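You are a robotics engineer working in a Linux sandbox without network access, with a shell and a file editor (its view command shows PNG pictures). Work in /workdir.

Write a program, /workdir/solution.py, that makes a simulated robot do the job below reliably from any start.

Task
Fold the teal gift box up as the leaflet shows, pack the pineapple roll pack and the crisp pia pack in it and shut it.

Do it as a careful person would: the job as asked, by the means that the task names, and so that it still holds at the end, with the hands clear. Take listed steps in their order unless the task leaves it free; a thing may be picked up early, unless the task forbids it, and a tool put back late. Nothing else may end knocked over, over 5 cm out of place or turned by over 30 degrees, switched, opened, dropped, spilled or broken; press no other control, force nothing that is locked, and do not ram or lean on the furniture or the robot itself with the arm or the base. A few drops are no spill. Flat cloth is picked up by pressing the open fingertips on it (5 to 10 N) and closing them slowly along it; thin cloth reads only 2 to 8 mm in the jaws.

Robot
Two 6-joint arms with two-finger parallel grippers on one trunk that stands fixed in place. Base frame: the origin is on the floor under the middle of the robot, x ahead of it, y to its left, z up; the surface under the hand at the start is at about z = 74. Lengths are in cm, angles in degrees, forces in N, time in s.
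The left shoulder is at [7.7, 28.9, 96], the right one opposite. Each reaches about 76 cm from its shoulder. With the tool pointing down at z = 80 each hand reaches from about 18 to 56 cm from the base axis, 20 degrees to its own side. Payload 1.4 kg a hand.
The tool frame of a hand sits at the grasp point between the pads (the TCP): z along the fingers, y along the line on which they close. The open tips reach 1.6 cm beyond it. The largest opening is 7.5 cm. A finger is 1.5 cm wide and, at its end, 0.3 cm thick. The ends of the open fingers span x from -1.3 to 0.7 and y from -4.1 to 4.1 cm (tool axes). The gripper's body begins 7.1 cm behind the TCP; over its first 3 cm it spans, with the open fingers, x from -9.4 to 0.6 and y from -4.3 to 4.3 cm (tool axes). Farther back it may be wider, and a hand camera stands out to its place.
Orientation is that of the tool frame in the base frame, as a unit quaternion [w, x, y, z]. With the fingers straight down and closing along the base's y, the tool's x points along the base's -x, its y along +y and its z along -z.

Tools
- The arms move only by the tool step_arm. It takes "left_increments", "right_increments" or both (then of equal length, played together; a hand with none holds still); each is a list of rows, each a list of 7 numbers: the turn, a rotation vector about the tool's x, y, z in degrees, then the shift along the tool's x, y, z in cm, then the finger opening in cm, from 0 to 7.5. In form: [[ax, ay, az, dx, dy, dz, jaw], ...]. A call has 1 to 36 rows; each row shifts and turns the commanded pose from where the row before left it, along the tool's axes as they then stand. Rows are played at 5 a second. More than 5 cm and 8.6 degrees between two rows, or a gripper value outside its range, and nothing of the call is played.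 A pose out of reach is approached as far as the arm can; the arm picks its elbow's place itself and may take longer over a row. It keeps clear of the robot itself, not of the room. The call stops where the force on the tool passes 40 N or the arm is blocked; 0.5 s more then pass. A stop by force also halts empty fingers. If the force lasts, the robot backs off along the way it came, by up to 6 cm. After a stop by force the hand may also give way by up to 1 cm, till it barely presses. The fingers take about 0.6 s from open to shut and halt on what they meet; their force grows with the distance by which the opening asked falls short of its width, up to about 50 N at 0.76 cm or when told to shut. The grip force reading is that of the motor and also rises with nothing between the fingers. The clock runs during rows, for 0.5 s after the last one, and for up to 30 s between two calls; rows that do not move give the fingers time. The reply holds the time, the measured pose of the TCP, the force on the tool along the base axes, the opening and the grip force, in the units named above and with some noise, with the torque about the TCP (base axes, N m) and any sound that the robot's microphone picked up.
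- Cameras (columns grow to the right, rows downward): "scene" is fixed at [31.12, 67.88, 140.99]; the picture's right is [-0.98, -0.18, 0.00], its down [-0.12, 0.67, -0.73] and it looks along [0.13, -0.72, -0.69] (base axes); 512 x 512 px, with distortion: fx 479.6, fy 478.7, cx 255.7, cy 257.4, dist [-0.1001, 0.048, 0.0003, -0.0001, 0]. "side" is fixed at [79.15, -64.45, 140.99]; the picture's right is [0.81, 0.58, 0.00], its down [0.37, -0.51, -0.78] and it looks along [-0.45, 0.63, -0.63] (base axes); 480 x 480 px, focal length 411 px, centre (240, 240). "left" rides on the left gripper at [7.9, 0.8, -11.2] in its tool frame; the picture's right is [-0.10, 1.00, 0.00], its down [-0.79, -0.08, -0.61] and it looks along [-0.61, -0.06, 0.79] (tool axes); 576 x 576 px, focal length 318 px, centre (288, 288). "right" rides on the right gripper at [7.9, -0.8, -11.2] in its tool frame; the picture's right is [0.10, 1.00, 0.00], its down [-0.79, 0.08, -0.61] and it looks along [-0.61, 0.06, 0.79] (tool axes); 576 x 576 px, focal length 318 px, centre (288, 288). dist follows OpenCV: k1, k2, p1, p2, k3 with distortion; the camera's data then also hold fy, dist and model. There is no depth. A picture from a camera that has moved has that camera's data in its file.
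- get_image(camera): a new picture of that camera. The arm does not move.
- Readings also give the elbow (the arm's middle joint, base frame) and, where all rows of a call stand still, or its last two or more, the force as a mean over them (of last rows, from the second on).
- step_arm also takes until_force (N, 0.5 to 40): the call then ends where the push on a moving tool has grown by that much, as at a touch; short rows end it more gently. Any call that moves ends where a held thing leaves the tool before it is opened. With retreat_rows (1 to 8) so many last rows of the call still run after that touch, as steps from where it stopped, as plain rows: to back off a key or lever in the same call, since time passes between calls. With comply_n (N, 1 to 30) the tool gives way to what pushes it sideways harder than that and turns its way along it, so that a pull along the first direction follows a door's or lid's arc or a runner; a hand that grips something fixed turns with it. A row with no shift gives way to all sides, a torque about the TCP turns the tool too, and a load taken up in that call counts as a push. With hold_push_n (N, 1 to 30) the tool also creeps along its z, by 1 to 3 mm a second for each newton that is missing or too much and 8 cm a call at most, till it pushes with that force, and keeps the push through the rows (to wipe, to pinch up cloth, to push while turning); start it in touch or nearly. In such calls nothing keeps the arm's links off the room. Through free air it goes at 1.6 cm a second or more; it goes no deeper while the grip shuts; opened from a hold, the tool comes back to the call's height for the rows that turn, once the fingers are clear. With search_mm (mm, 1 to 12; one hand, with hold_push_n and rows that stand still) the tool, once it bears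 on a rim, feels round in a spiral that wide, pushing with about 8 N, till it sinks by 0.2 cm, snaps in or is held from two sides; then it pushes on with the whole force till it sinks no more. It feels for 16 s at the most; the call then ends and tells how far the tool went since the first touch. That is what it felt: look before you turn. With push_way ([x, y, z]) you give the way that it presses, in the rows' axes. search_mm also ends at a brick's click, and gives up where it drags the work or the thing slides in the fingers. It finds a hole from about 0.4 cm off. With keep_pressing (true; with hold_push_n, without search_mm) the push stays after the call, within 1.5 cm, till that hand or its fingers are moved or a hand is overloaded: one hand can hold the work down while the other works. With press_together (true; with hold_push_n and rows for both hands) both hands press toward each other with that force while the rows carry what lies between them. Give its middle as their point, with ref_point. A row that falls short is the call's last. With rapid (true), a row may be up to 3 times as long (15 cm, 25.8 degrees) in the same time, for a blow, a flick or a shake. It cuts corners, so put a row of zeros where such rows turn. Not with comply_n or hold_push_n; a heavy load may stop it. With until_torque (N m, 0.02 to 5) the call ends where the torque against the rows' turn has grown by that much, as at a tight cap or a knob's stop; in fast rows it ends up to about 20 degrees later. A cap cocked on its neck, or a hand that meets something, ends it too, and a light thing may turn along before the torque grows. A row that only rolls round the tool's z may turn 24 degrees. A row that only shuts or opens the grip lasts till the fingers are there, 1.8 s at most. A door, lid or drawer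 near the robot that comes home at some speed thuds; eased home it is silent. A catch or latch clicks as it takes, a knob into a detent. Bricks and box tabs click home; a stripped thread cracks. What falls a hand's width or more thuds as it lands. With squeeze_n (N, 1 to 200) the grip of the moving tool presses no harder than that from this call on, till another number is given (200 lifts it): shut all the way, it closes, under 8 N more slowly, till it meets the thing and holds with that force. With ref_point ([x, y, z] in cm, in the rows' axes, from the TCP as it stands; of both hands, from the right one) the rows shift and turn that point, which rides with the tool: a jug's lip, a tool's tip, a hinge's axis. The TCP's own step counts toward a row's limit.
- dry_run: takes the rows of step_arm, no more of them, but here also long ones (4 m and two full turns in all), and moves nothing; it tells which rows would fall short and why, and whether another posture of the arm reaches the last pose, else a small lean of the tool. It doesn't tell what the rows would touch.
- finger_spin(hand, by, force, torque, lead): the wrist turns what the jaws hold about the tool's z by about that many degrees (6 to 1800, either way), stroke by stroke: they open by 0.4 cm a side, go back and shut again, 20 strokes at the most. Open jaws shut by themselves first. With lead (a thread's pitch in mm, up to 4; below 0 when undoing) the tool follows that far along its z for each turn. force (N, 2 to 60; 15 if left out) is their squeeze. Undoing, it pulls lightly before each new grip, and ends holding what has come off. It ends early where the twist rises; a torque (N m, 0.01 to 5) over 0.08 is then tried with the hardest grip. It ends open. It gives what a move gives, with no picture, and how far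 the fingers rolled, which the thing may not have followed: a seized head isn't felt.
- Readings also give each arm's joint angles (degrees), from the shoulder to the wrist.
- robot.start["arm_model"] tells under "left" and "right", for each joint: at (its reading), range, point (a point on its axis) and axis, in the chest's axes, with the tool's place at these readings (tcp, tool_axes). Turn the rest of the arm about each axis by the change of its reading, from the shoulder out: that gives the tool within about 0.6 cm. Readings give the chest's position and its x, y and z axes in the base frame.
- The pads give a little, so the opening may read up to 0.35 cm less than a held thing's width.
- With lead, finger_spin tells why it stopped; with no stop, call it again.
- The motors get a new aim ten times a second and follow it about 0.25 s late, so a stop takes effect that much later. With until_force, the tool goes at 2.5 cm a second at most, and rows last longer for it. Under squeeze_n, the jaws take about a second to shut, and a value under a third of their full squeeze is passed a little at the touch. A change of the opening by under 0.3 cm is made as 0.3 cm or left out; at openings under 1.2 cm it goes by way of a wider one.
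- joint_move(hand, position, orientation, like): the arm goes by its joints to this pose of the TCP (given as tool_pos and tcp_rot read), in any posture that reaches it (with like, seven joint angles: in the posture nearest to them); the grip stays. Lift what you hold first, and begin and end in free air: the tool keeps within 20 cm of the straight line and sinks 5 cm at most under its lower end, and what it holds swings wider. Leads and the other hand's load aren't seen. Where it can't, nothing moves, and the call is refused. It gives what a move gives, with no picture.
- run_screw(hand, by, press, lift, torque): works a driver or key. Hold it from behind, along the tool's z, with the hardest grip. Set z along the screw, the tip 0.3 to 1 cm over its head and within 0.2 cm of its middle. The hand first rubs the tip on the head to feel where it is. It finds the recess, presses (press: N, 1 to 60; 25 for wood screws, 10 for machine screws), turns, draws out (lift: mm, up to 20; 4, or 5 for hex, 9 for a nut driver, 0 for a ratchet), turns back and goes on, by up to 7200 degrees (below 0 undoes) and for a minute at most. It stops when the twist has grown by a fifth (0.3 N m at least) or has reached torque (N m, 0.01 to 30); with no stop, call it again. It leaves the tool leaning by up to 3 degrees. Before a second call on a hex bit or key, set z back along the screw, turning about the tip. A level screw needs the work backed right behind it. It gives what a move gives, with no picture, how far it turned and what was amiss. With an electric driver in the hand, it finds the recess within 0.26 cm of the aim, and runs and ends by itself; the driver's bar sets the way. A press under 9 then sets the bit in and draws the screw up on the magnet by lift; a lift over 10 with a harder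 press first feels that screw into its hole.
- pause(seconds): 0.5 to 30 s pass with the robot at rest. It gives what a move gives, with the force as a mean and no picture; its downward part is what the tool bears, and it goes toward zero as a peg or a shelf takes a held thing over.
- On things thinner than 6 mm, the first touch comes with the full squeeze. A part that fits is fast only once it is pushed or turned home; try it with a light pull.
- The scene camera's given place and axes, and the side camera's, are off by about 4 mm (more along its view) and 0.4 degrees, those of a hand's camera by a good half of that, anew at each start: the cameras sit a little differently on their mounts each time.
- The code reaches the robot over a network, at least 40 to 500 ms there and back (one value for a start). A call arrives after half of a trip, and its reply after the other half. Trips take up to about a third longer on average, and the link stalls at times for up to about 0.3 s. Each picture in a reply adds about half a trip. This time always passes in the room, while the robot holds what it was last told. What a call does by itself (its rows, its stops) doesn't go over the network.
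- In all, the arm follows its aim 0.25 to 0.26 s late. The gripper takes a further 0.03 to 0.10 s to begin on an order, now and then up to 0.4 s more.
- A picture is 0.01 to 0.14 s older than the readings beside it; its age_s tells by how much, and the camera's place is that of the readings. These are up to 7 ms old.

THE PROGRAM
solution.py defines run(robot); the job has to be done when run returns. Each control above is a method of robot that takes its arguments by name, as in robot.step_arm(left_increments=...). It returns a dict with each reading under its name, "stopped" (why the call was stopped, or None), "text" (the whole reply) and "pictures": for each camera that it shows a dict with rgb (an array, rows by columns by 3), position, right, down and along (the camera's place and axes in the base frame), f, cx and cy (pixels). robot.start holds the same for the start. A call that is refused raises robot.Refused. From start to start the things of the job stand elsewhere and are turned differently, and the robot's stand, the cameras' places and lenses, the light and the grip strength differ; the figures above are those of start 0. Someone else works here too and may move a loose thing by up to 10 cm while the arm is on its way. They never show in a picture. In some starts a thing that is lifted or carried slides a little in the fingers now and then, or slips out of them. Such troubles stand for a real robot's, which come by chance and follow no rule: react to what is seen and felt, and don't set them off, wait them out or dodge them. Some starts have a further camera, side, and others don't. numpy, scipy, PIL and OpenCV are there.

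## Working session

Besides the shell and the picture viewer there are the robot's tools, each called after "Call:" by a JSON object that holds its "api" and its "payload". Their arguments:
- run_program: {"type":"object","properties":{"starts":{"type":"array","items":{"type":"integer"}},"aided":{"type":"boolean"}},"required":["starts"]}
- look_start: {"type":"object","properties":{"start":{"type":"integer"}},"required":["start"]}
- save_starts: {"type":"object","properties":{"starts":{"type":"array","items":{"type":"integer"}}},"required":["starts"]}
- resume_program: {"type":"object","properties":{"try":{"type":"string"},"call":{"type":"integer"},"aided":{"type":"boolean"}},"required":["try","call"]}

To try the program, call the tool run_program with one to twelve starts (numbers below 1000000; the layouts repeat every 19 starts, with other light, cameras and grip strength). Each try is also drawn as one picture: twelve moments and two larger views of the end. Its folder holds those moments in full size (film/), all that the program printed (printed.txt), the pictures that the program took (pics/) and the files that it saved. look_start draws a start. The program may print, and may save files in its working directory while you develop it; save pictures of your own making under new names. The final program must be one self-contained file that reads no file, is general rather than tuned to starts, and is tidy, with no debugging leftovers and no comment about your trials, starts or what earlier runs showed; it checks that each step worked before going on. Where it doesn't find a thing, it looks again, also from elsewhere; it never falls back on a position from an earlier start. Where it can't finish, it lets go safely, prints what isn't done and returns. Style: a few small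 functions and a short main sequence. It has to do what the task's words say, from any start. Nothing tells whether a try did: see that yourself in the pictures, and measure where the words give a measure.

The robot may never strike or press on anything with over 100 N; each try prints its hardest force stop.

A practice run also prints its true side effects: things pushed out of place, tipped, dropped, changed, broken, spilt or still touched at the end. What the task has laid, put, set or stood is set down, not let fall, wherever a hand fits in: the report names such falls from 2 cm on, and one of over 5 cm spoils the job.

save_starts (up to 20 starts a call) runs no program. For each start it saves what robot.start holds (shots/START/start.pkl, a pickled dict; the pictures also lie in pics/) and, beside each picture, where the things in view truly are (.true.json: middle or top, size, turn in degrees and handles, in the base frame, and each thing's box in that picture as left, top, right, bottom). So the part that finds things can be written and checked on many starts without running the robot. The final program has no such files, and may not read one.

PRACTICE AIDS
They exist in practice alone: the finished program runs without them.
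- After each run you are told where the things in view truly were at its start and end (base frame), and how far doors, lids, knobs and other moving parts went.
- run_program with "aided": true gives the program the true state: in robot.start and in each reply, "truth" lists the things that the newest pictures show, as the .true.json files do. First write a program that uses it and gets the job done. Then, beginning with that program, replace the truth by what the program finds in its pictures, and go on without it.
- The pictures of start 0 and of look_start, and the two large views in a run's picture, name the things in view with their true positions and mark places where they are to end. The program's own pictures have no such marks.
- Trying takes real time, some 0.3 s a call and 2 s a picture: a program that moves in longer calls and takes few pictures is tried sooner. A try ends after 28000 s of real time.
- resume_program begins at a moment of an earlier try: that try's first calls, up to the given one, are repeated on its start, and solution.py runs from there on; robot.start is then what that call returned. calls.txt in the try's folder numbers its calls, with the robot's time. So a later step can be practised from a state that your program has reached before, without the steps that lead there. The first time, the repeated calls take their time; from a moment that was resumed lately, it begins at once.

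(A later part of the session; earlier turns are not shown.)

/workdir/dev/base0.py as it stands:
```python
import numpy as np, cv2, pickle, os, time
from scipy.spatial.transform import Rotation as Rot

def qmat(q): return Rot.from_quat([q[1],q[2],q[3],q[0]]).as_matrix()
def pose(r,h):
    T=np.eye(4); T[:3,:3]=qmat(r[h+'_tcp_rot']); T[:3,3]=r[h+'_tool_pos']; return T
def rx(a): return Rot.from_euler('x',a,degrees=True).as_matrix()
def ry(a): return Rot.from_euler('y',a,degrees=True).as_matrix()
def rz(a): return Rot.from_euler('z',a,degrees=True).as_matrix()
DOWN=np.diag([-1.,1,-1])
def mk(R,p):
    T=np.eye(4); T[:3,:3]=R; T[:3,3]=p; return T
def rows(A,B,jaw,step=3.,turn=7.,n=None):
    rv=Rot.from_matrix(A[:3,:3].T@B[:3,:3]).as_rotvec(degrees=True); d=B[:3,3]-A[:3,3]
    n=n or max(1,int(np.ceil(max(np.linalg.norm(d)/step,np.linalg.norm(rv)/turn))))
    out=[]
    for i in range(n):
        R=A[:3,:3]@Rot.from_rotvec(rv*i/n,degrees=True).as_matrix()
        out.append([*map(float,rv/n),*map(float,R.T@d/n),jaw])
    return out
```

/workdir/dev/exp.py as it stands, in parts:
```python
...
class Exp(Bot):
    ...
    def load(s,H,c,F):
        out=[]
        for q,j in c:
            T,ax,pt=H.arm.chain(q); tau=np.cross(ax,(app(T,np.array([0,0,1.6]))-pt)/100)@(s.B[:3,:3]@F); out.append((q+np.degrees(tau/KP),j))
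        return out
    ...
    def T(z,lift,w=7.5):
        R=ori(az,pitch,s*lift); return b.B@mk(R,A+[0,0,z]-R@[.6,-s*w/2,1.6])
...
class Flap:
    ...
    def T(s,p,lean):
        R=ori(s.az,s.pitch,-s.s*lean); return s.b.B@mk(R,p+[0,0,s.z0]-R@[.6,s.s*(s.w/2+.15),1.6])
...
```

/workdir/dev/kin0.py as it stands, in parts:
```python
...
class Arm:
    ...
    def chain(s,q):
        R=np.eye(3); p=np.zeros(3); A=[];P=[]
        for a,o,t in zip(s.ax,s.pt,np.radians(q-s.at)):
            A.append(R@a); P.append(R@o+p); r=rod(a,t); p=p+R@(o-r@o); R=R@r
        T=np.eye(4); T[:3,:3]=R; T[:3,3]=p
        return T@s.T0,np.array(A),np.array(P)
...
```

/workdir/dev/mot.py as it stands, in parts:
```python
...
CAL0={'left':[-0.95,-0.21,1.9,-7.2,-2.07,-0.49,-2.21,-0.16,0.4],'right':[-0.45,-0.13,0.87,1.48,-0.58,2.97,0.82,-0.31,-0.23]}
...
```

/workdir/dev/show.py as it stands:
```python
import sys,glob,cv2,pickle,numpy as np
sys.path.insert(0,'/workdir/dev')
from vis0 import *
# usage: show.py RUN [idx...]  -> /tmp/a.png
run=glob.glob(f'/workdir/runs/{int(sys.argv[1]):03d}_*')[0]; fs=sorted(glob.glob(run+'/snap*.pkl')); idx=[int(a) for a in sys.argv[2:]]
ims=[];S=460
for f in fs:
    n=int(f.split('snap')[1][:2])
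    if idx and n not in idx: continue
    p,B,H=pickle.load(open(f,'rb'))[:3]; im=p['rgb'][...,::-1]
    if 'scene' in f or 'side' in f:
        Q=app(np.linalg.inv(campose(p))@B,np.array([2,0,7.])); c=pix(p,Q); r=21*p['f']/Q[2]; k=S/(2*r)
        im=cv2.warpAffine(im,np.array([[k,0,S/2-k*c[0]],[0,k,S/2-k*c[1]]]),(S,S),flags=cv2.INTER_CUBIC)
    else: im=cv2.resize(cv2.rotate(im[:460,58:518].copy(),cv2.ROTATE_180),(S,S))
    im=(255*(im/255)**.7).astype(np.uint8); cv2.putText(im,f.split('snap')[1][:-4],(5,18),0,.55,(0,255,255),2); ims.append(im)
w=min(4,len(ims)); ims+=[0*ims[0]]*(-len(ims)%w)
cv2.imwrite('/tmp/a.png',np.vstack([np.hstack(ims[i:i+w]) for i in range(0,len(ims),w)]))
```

Call:
{"api": "run_program", "payload": {"starts": [0], "aided": true}}

```text
start 0: the program ran to its end; ended at 60 s after 42 calls; force stops 0; side effects: none; picture: runs/023_start0/film.png
truly, at the start (base frame, cm): teal gift box middle [40.6, -2.6, 74.1], turned -77.0 degrees; pineapple roll pack middle [43.1, 26.3, 74.9], turned -55.0 degrees; teal gift box inside top [41.0, -2.5, 74.3], turned -77.0 degrees; crisp pia pack middle [38.5, -33.0, 74.9], turned 35.0 degrees; teal gift box right front ear middle [34.4, -14.9, 74.1], turned to -0.0 degrees (shut 90.0, open 0.0); teal gift box left front ear middle [29.7, 5.8, 74.1], turned to -0.0 degrees (shut 90.0, open 0.0); teal gift box left wall top middle [37.3, 11.8, 74.1], turned to 0.0 degrees (shut 90.0, open 0.0); teal gift box right outer wall middle [43.1, -13.7, 74.1], turned to -0.0 degrees (shut 90.0, open 0.0); teal gift box left outer wall middle [38.1, 8.5, 74.1], turned to -0.0 degrees (shut 90.0, open 0.0); teal gift box left inner wall middle [36.6, 15.0, 74.1], turned to 0.0 degrees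 (shut 90.0, open 0.0); teal gift box right wall top middle [43.9, -17.0, 74.1], turned to 0.0 degrees (shut 90.0, open 0.0); teal gift box right inner wall middle [44.6, -20.3, 74.1], turned to 0.0 degrees (shut 90.0, open 0.0); teal gift box front wall middle [31.9, -4.6, 74.1], turned to 0.0 degrees (shut 90.0, open 0.0); teal gift box right back ear middle [51.6, -11.0, 74.1], turned to 0.0 degrees (shut 90.0, open 0.0); teal gift box left back ear middle [46.9, 9.7, 74.1], turned to 0.0 degrees (shut 90.0, open 0.0); teal gift box back wall middle [49.4, -0.6, 74.1], turned to -0.0 degrees (shut 90.0, open 0.0)
truly, at the end (base frame, cm): teal gift box middle [40.7, -1.8, 74.2], turned -79.0 degrees; pineapple roll pack middle [43.1, 26.3, 74.9], turned -55.0 degrees; teal gift box inside top [41.1, -1.8, 74.3], turned -79.0 degrees; crisp pia pack middle [38.5, -33.0, 74.9], turned 35.0 degrees; teal gift box right back ear middle [51.4, -10.4, 74.9], turned to 17.3 degrees (shut 90.0, open 0.0); teal gift box right lid wing middle [60.1, -7.7, 74.2], turned to 0.1 degrees (shut 90.0, open 0.0); teal gift box right outer wall middle [42.9, -13.0, 74.2], turned to 0.0 degrees (shut 90.0, open 0.0); teal gift box back wall middle [49.5, -0.1, 74.2], turned to -0.0 degrees (shut 90.0, open 0.0); teal gift box right wall top middle [43.6, -16.4, 74.2], turned to 1.0 degrees (shut 90.0, open 0.0); teal gift box right inner wall middle [44.2, -19.6, 74.8], turned to 11.2 degrees (shut 90.0, open 0.0); teal gift box lid middle [58.2, 1.6, 74.1], turned to 0.0 degrees (shut 90.0, open 0.0); teal gift box right front ear middle [34.2, -14.0, 74.7], turned to 0.0 degrees (shut 90.0, open 0.0); teal gift box tuck flap middle [66.4, 3.2, 74.1], turned to 0.0 degrees (shut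 90.0, open 0.0); teal gift box front wall middle [32.0, -3.6, 74.7], turned to 11.0 degrees (shut 90.0, open 0.0); teal gift box left back ear middle [47.3, 10.3, 74.2], turned to 0.0 degrees (shut 90.0, open 0.0); teal gift box left lid wing middle [56.4, 10.9, 74.2], turned to 0.1 degrees (shut 90.0, open 0.0)
truly, parts that move: teal gift box right front ear turns from 90 (shut) to 0 (open) degrees: -0 at the start, -0 to -0 on the way, 0 at the end; teal gift box left front ear turns from 90 (shut) to 0 (open) degrees: -0 at the start, -0 to -0 on the way, 0 at the end; teal gift box left wall top turns from 90 (shut) to 0 (open) degrees: 0 at the start, 0 to 0 on the way, -0 at the end; teal gift box right outer wall turns from 90 (shut) to 0 (open) degrees: -0 at the start, -0.1 to -0 on the way, 0 at the end; teal gift box left outer wall turns from 90 (shut) to 0 (open) degrees: -0 at the start, -0 to 0.1 on the way, 0 at the end; teal gift box left inner wall turns from 90 (shut) to 0 (open) degrees: 0 at the start, 0 to 0 on the way, -0 at the end; teal gift box right wall top turns from 90 (shut) to 0 (open) degrees: 0 at the start, 0 to 13.2 on the way, 1 at the end; teal gift box right inner wall turns from 90 (shut) to 0 (open) degrees: 0 at the start, 0 to 33.5 on the way, 11.2 at the end
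left F A -6.47/0.04 B 1.01/-0.14 w 7.48 [-0.2, 2.8, 27.4]
   A -6.68/0.11 B 0.23/0.12 w 6.91
   6 A -6.72/0.11 B 0.15/0.66 w 6.89 6.4 [7.3]
   10 A -6.79/0.10 B -0.00/1.11 w 6.86 5.6 [11.9]
   14 A -6.86/0.10 B -0.18/1.54 w 6.83 4.4 [16.4]
   18 A -6.90/0.10 B -0.36/1.94 w 6.80 3.1 [20.5]
   22 A -6.64/0.11 B -0.59/2.35 w 6.45 11.0 [25.1]
   26 A -6.24/0.11 B -0.77/2.62 w 6.02 10.0 [28.2]
   30 A -5.92/0.18 B -0.92/2.97 w 5.72 4.2 [31.2]
   35 A -5.76/0.26 B -1.05/3.51 w 5.72 4.1 [36.7]
22.6   out ([41.4, -2.4, 74.2], 12.0, 0) F=11
right RT RI A -6.87/-0.40 B 0.61/-0.62 w 7.48 [0.8, -0.6, 23.5]
   A -6.80/-0.23 B 0.14/-0.37 w 6.94
   10 A -7.00/-0.24 B -0.15/0.66 w 6.91 6.4 [5.6, 5.6]
   20 A -7.13/-0.22 B -0.55/1.72 w 6.86 3.2 [10.7, 10.9]
   30 A -7.06/-0.19 B -1.15/2.73 w 6.59 8.7 [13.2, 19.5]
   40 A -6.86/-0.19 B -1.89/3.52 w 6.21 6.3 [10.1, 33.5]
43.4   out ([41.4, -2.2, 74.2], 12.0, 0) F=11 RT=1 RI=11
right RBe A -6.68/-0.53 B 0.80/-0.76 w 7.48 [-1.3, 0.9, 25.4]
   A -6.85/-0.40 B 0.04/-0.58 w 6.89
   10 A -6.74/-0.30 B -0.26/0.46 w 6.53 10.9 [10.9]
   20 A -6.38/-0.25 B -0.72/1.46 w 5.91 9.5 [22.1]
   30 A -6.28/-0.28 B -1.25/2.22 w 5.62 4.9 [32.0]
unreachable right [51.28 -8.54 77.53] 1.9703839954722175 [ 38.17  85.16  21.13  77.69 132.78  18.29]
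   40 A -4.98/-0.88 B -0.90/2.48 w 5.29 6.5 [43.1]
unreachable right [51.27 -8.51 77.7 ] 2.294232919328772 [ 38.2   85.24  21.13  78.22 132.78  18.33]
unreachable right [51.34 -8.84 79.49] 1.4863784078405193 [ 37.87  82.6   21.13  79.18 132.79  17.9 ]
60.4   out ([40.7, -1.8, 74.2], 11.0, 0) F=11 RBe=17 RT=1 RI=11
```

```bash
cd /workdir
python3 - <<'E'
import sys; sys.path.insert(0,'dev')
from mot import *
import glob
st=pickle.load(open('shots/0/start.pkl','rb')); L=pickle.load(open(glob.glob('runs/023*/log.pkl')[0],'rb'))
X=[];Y=[]
for h,qc,q,W in L:
    A=Arm(st,h); T,ax,pt=A.chain(q); tau=np.cross(ax,(T[:3,3]-pt)/100)@W[:3]+ax@W[3:]
    X.append(qc-q); Y.append(-tau)
X=np.array(X);Y=np.array(Y)
for j in range(6):
    k,c=np.polyfit(np.radians(X[:,j]),Y[:,j],1); r=Y[:,j]-k*np.radians(X[:,j])-c
    print(j,'kp %.1f c %.2f rms %.3f range'%(k,c,r.std()),X[:,j].min(),X[:,j].max())
for i in range(0,len(X),3): print(X[i],Y[i])
E
```

```text
0 kp 66.0 c -0.12 rms 0.339 range -1.5350482522741444 1.9736852264535045
1 kp 68.8 c 0.47 rms 0.893 range -1.817372218033647 9.30277305000348
2 kp 68.2 c 0.51 rms 0.781 range -1.9200000000000017 4.699271928924787
3 kp 14.6 c -0.05 rms 0.577 range -14.439387727633047 4.430158590237042
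4 kp 11.4 c -0.04 rms 0.177 range -14.342320653424053 9.286858036699293
5 kp 9.4 c 0.02 rms 0.068 range -4.511211833094286 5.399765454431048
[-0.59 -1.1   1.15 -0.91  0.38 -1.  ] [-0.3   0.37  1.18  0.67  0.26 -0.09]
[ 0.26  7.76  3.04 -0.98 -1.71 -0.51] [ 0.74  9.93  4.58 -0.51 -0.54 -0.04]
[-1.31  7.37  2.17 -3.74  0.75 -2.23] [-1.76  9.44  3.38 -1.45  0.22 -0.42]
[-1.39  7.24  2.15 -8.56  4.86 -3.61] [-1.34  8.99  2.62 -2.42  0.82 -0.49]
[ -1.45   7.33   1.03 -14.44   9.29  -4.51] [-2.41  8.68  1.71 -3.72  1.79 -0.72]
[-0.16 -1.01 -1.09  0.73  0.62  0.68] [-0.05 -0.55 -0.73  0.    0.05  0.02]
[ 0.37  7.19  3.83  3.38 -0.04 -0.63] [ 0.39  8.98  5.12  0.54 -0.27 -0.  ]
[ 1.71  7.    3.34  0.85 -4.98  2.65] [ 2.07  8.8   4.11 -0.36 -1.24  0.42]
[ 0.58 -1.07 -0.24 -1.34  0.56 -0.02] [-0.38 -0.44 -0.03  0.16  0.3  -0.05]
[-0.2   1.4   0.76 -0.59 -0.4   0.5 ] [ 0.52  1.28  0.94  0.3  -0.19  0.03]
[ 1.66  8.49  3.91  2.35 -0.76  1.76] [ 1.75 11.35  5.83  0.24 -0.38  0.26]
[  1.97   9.3    1.54  -5.03 -14.34   5.4 ] [ 1.94 12.27  5.39 -1.22 -2.87  0.88]
```

```bash
cd /workdir; python3 dev/show.py 22 1 2 3 4; cat dev/t4.py | head -40
```

```text
import sys,json,pickle; sys.path.insert(0,'/workdir/dev')
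from vis0 import *; from base0 import *; from kin0 import *
from scipy.optimize import least_squares
np.set_printoptions(precision=2,suppress=True,linewidth=200)
st,out=pickle.load(open(sys.argv[1],'rb'))
for h in ('left','right'):
    A=Arm(st,h); D=[o for o in out if o[0]==h]
    Xm=np.mean([o[4] for o in D],0); U,_,V=np.linalg.svd(Xm[:3,:3]); Xm[:3,:3]=U@V
    rec=[]
    for _,Tc,r,Tt,X,n in D:
        M=pose(r,h)@X@np.linalg.inv(Xm); Tt=Tt@X@np.linalg.inv(Xm); q,_=A.ik(M,joints(r,h)); qc,_=A.ik(Tc,q)
        F,ax,pt=A.chain(q); W=np.r_[r[h+'_contact_force'],r[h+'_wrist_torque']]
        tau=np.cross(ax,(F[:3,3]-pt)/100)@W[:3]+ax@W[3:]
        g=np.zeros(6); ms=[(2,(pt[1]+pt[2])/2,1.5),(3,(pt[2]+pt[3])/2,1.),(4,pt[3],.45),(5,pt[4],.4),(6,(pt[5]*.7+F[:3,3]*.3),.8)]
        for k,c,m in ms:
            for j in range(k): g[j]+=np.cross((c-pt[j])/100,[0,0,-9.8*m])@ax[j]
        rec.append((q,Tt,tau,g,qc-q))
    if h=='right':
        t=np.array([r[2] for r in rec]); d=np.radians([r[4] for r in rec]); print('kp',-(t*d).sum(0)/(d*d).sum(0),'res deg',np.degrees((d-t*((t*d).sum(0)/(t*t).sum(0))).std(0)))
    def model(x,q,tau,g):
        Tb=expm(np.r_[np.radians(x[6:9]),x[9:12]]); c=mk(np.eye(3),A.pt[0])
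        return c@Tb@np.linalg.inv(c)@A.fk(q+x[:6]+x[18:24]*g+x[24:30]*np.tanh(tau/np.array([.4,.8,.8,.1,.1,.1])))@expm(np.r_[np.radians(x[12:15]),x[15:18]])
    for name,idx in [('dq',range(6)),('dq+g',[*range(6),19,20,21,22]),('dq+tool t',[*range(6),15,16,17]),('dq+base t',[*range(6),9,10,11]),('dq+base',range(12)),('dq+tool',[*range(6),*range(12,18)]),('all',range(18)),('all+g',[*range(18),19,20,21,22]),('all+g+b',range(30))]:
        idx=list(idx)
        def res(y):
            x=np.zeros(30); x[idx]=y; o=[]
            for q,Tt,tau,g,_ in rec:
                T=model(x,q,tau,g); o+=[*(T[:3,3]-Tt[:3,3]),*(.25*Rot.from_matrix(T[:3,:3]@Tt[:3,:3].T).as_rotvec(degrees=True))]
            return np.r_[o,y*.03]
        s=least_squares(res,np.zeros(len(idx))); e=s.fun[:-len(idx)].reshape(-1,6)
        print(h,name,e.std(0)*[1,1,1,4,4,4],s.x)
```

View /tmp/a.png

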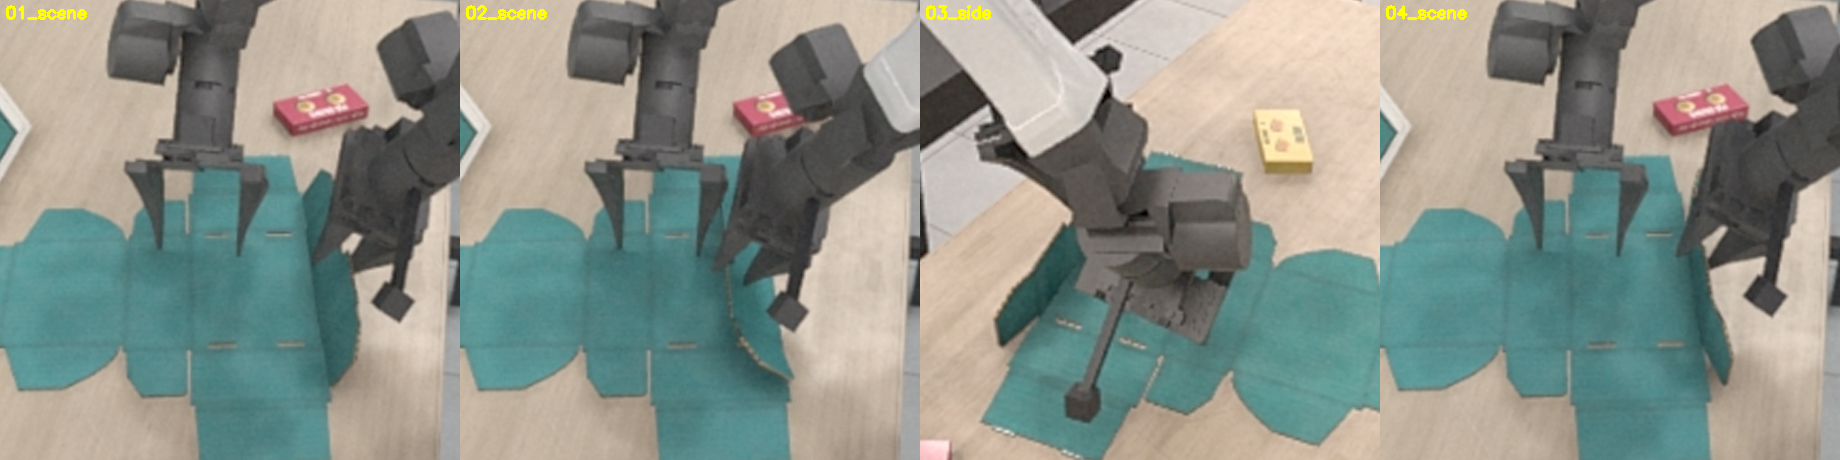

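```bash
cd /workdir; ls; ls dev runs; cat solution.py; wc -l dev/*.py
```

```text
dev
pics
runs
shots
solution.py
start0
dev:
__pycache__
base0.py
cal0.pkl
exp.py
kin0.py
mot.py
rect.py
show.py
t1.py
t2.py
t3.py
t4.py
t5.py
t6.py
t7.py
vis0.py

runs:
002_start0
003_start0
004_start0
005_start0
006_start0
006_start10
007_start0
008_start0
009_start0
010_start0
011_start0
012_start0
013_start0
014_start0
015_start0
016_start0
017_start0
018_start0
019_start0
020_start0
021_start0
022_start0
023_start0
import sys; sys.path.insert(0,'/workdir/dev')
from exp import *
def run(robot):
    b=Exp(robot); H=b.L
    b.go(right=mk(DOWN,[30,-30,95]))
    def up(): b.look('side'); b.upd(); b.look('scene'); b.upd()
    up(); pry2(b,'left',(-11.85,3.5),(-1,0),-90,'F')
    b.go(left=mk(DOWN,[30,30,95]))
    up(); pry2(b,'right',(0,-20.85),(0,-1),0,'RT RI',tops=(10,20,30,40))
    up(); pry2(b,'right',(8.1,-13.4),(0,-1),0,'RBe',tops=(10,20,30,40))
    pickle.dump(b.log,open('log.pkl','wb'))
   20 dev/base0.py
   92 dev/exp.py
   29 dev/kin0.py
   78 dev/mot.py
   25 dev/rect.py
   17 dev/show.py
   19 dev/t1.py
   11 dev/t2.py
   11 dev/t3.py
   31 dev/t4.py
   29 dev/t5.py
   13 dev/t6.py
   12 dev/t7.py
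   61 dev/vis0.py
  448 total
```

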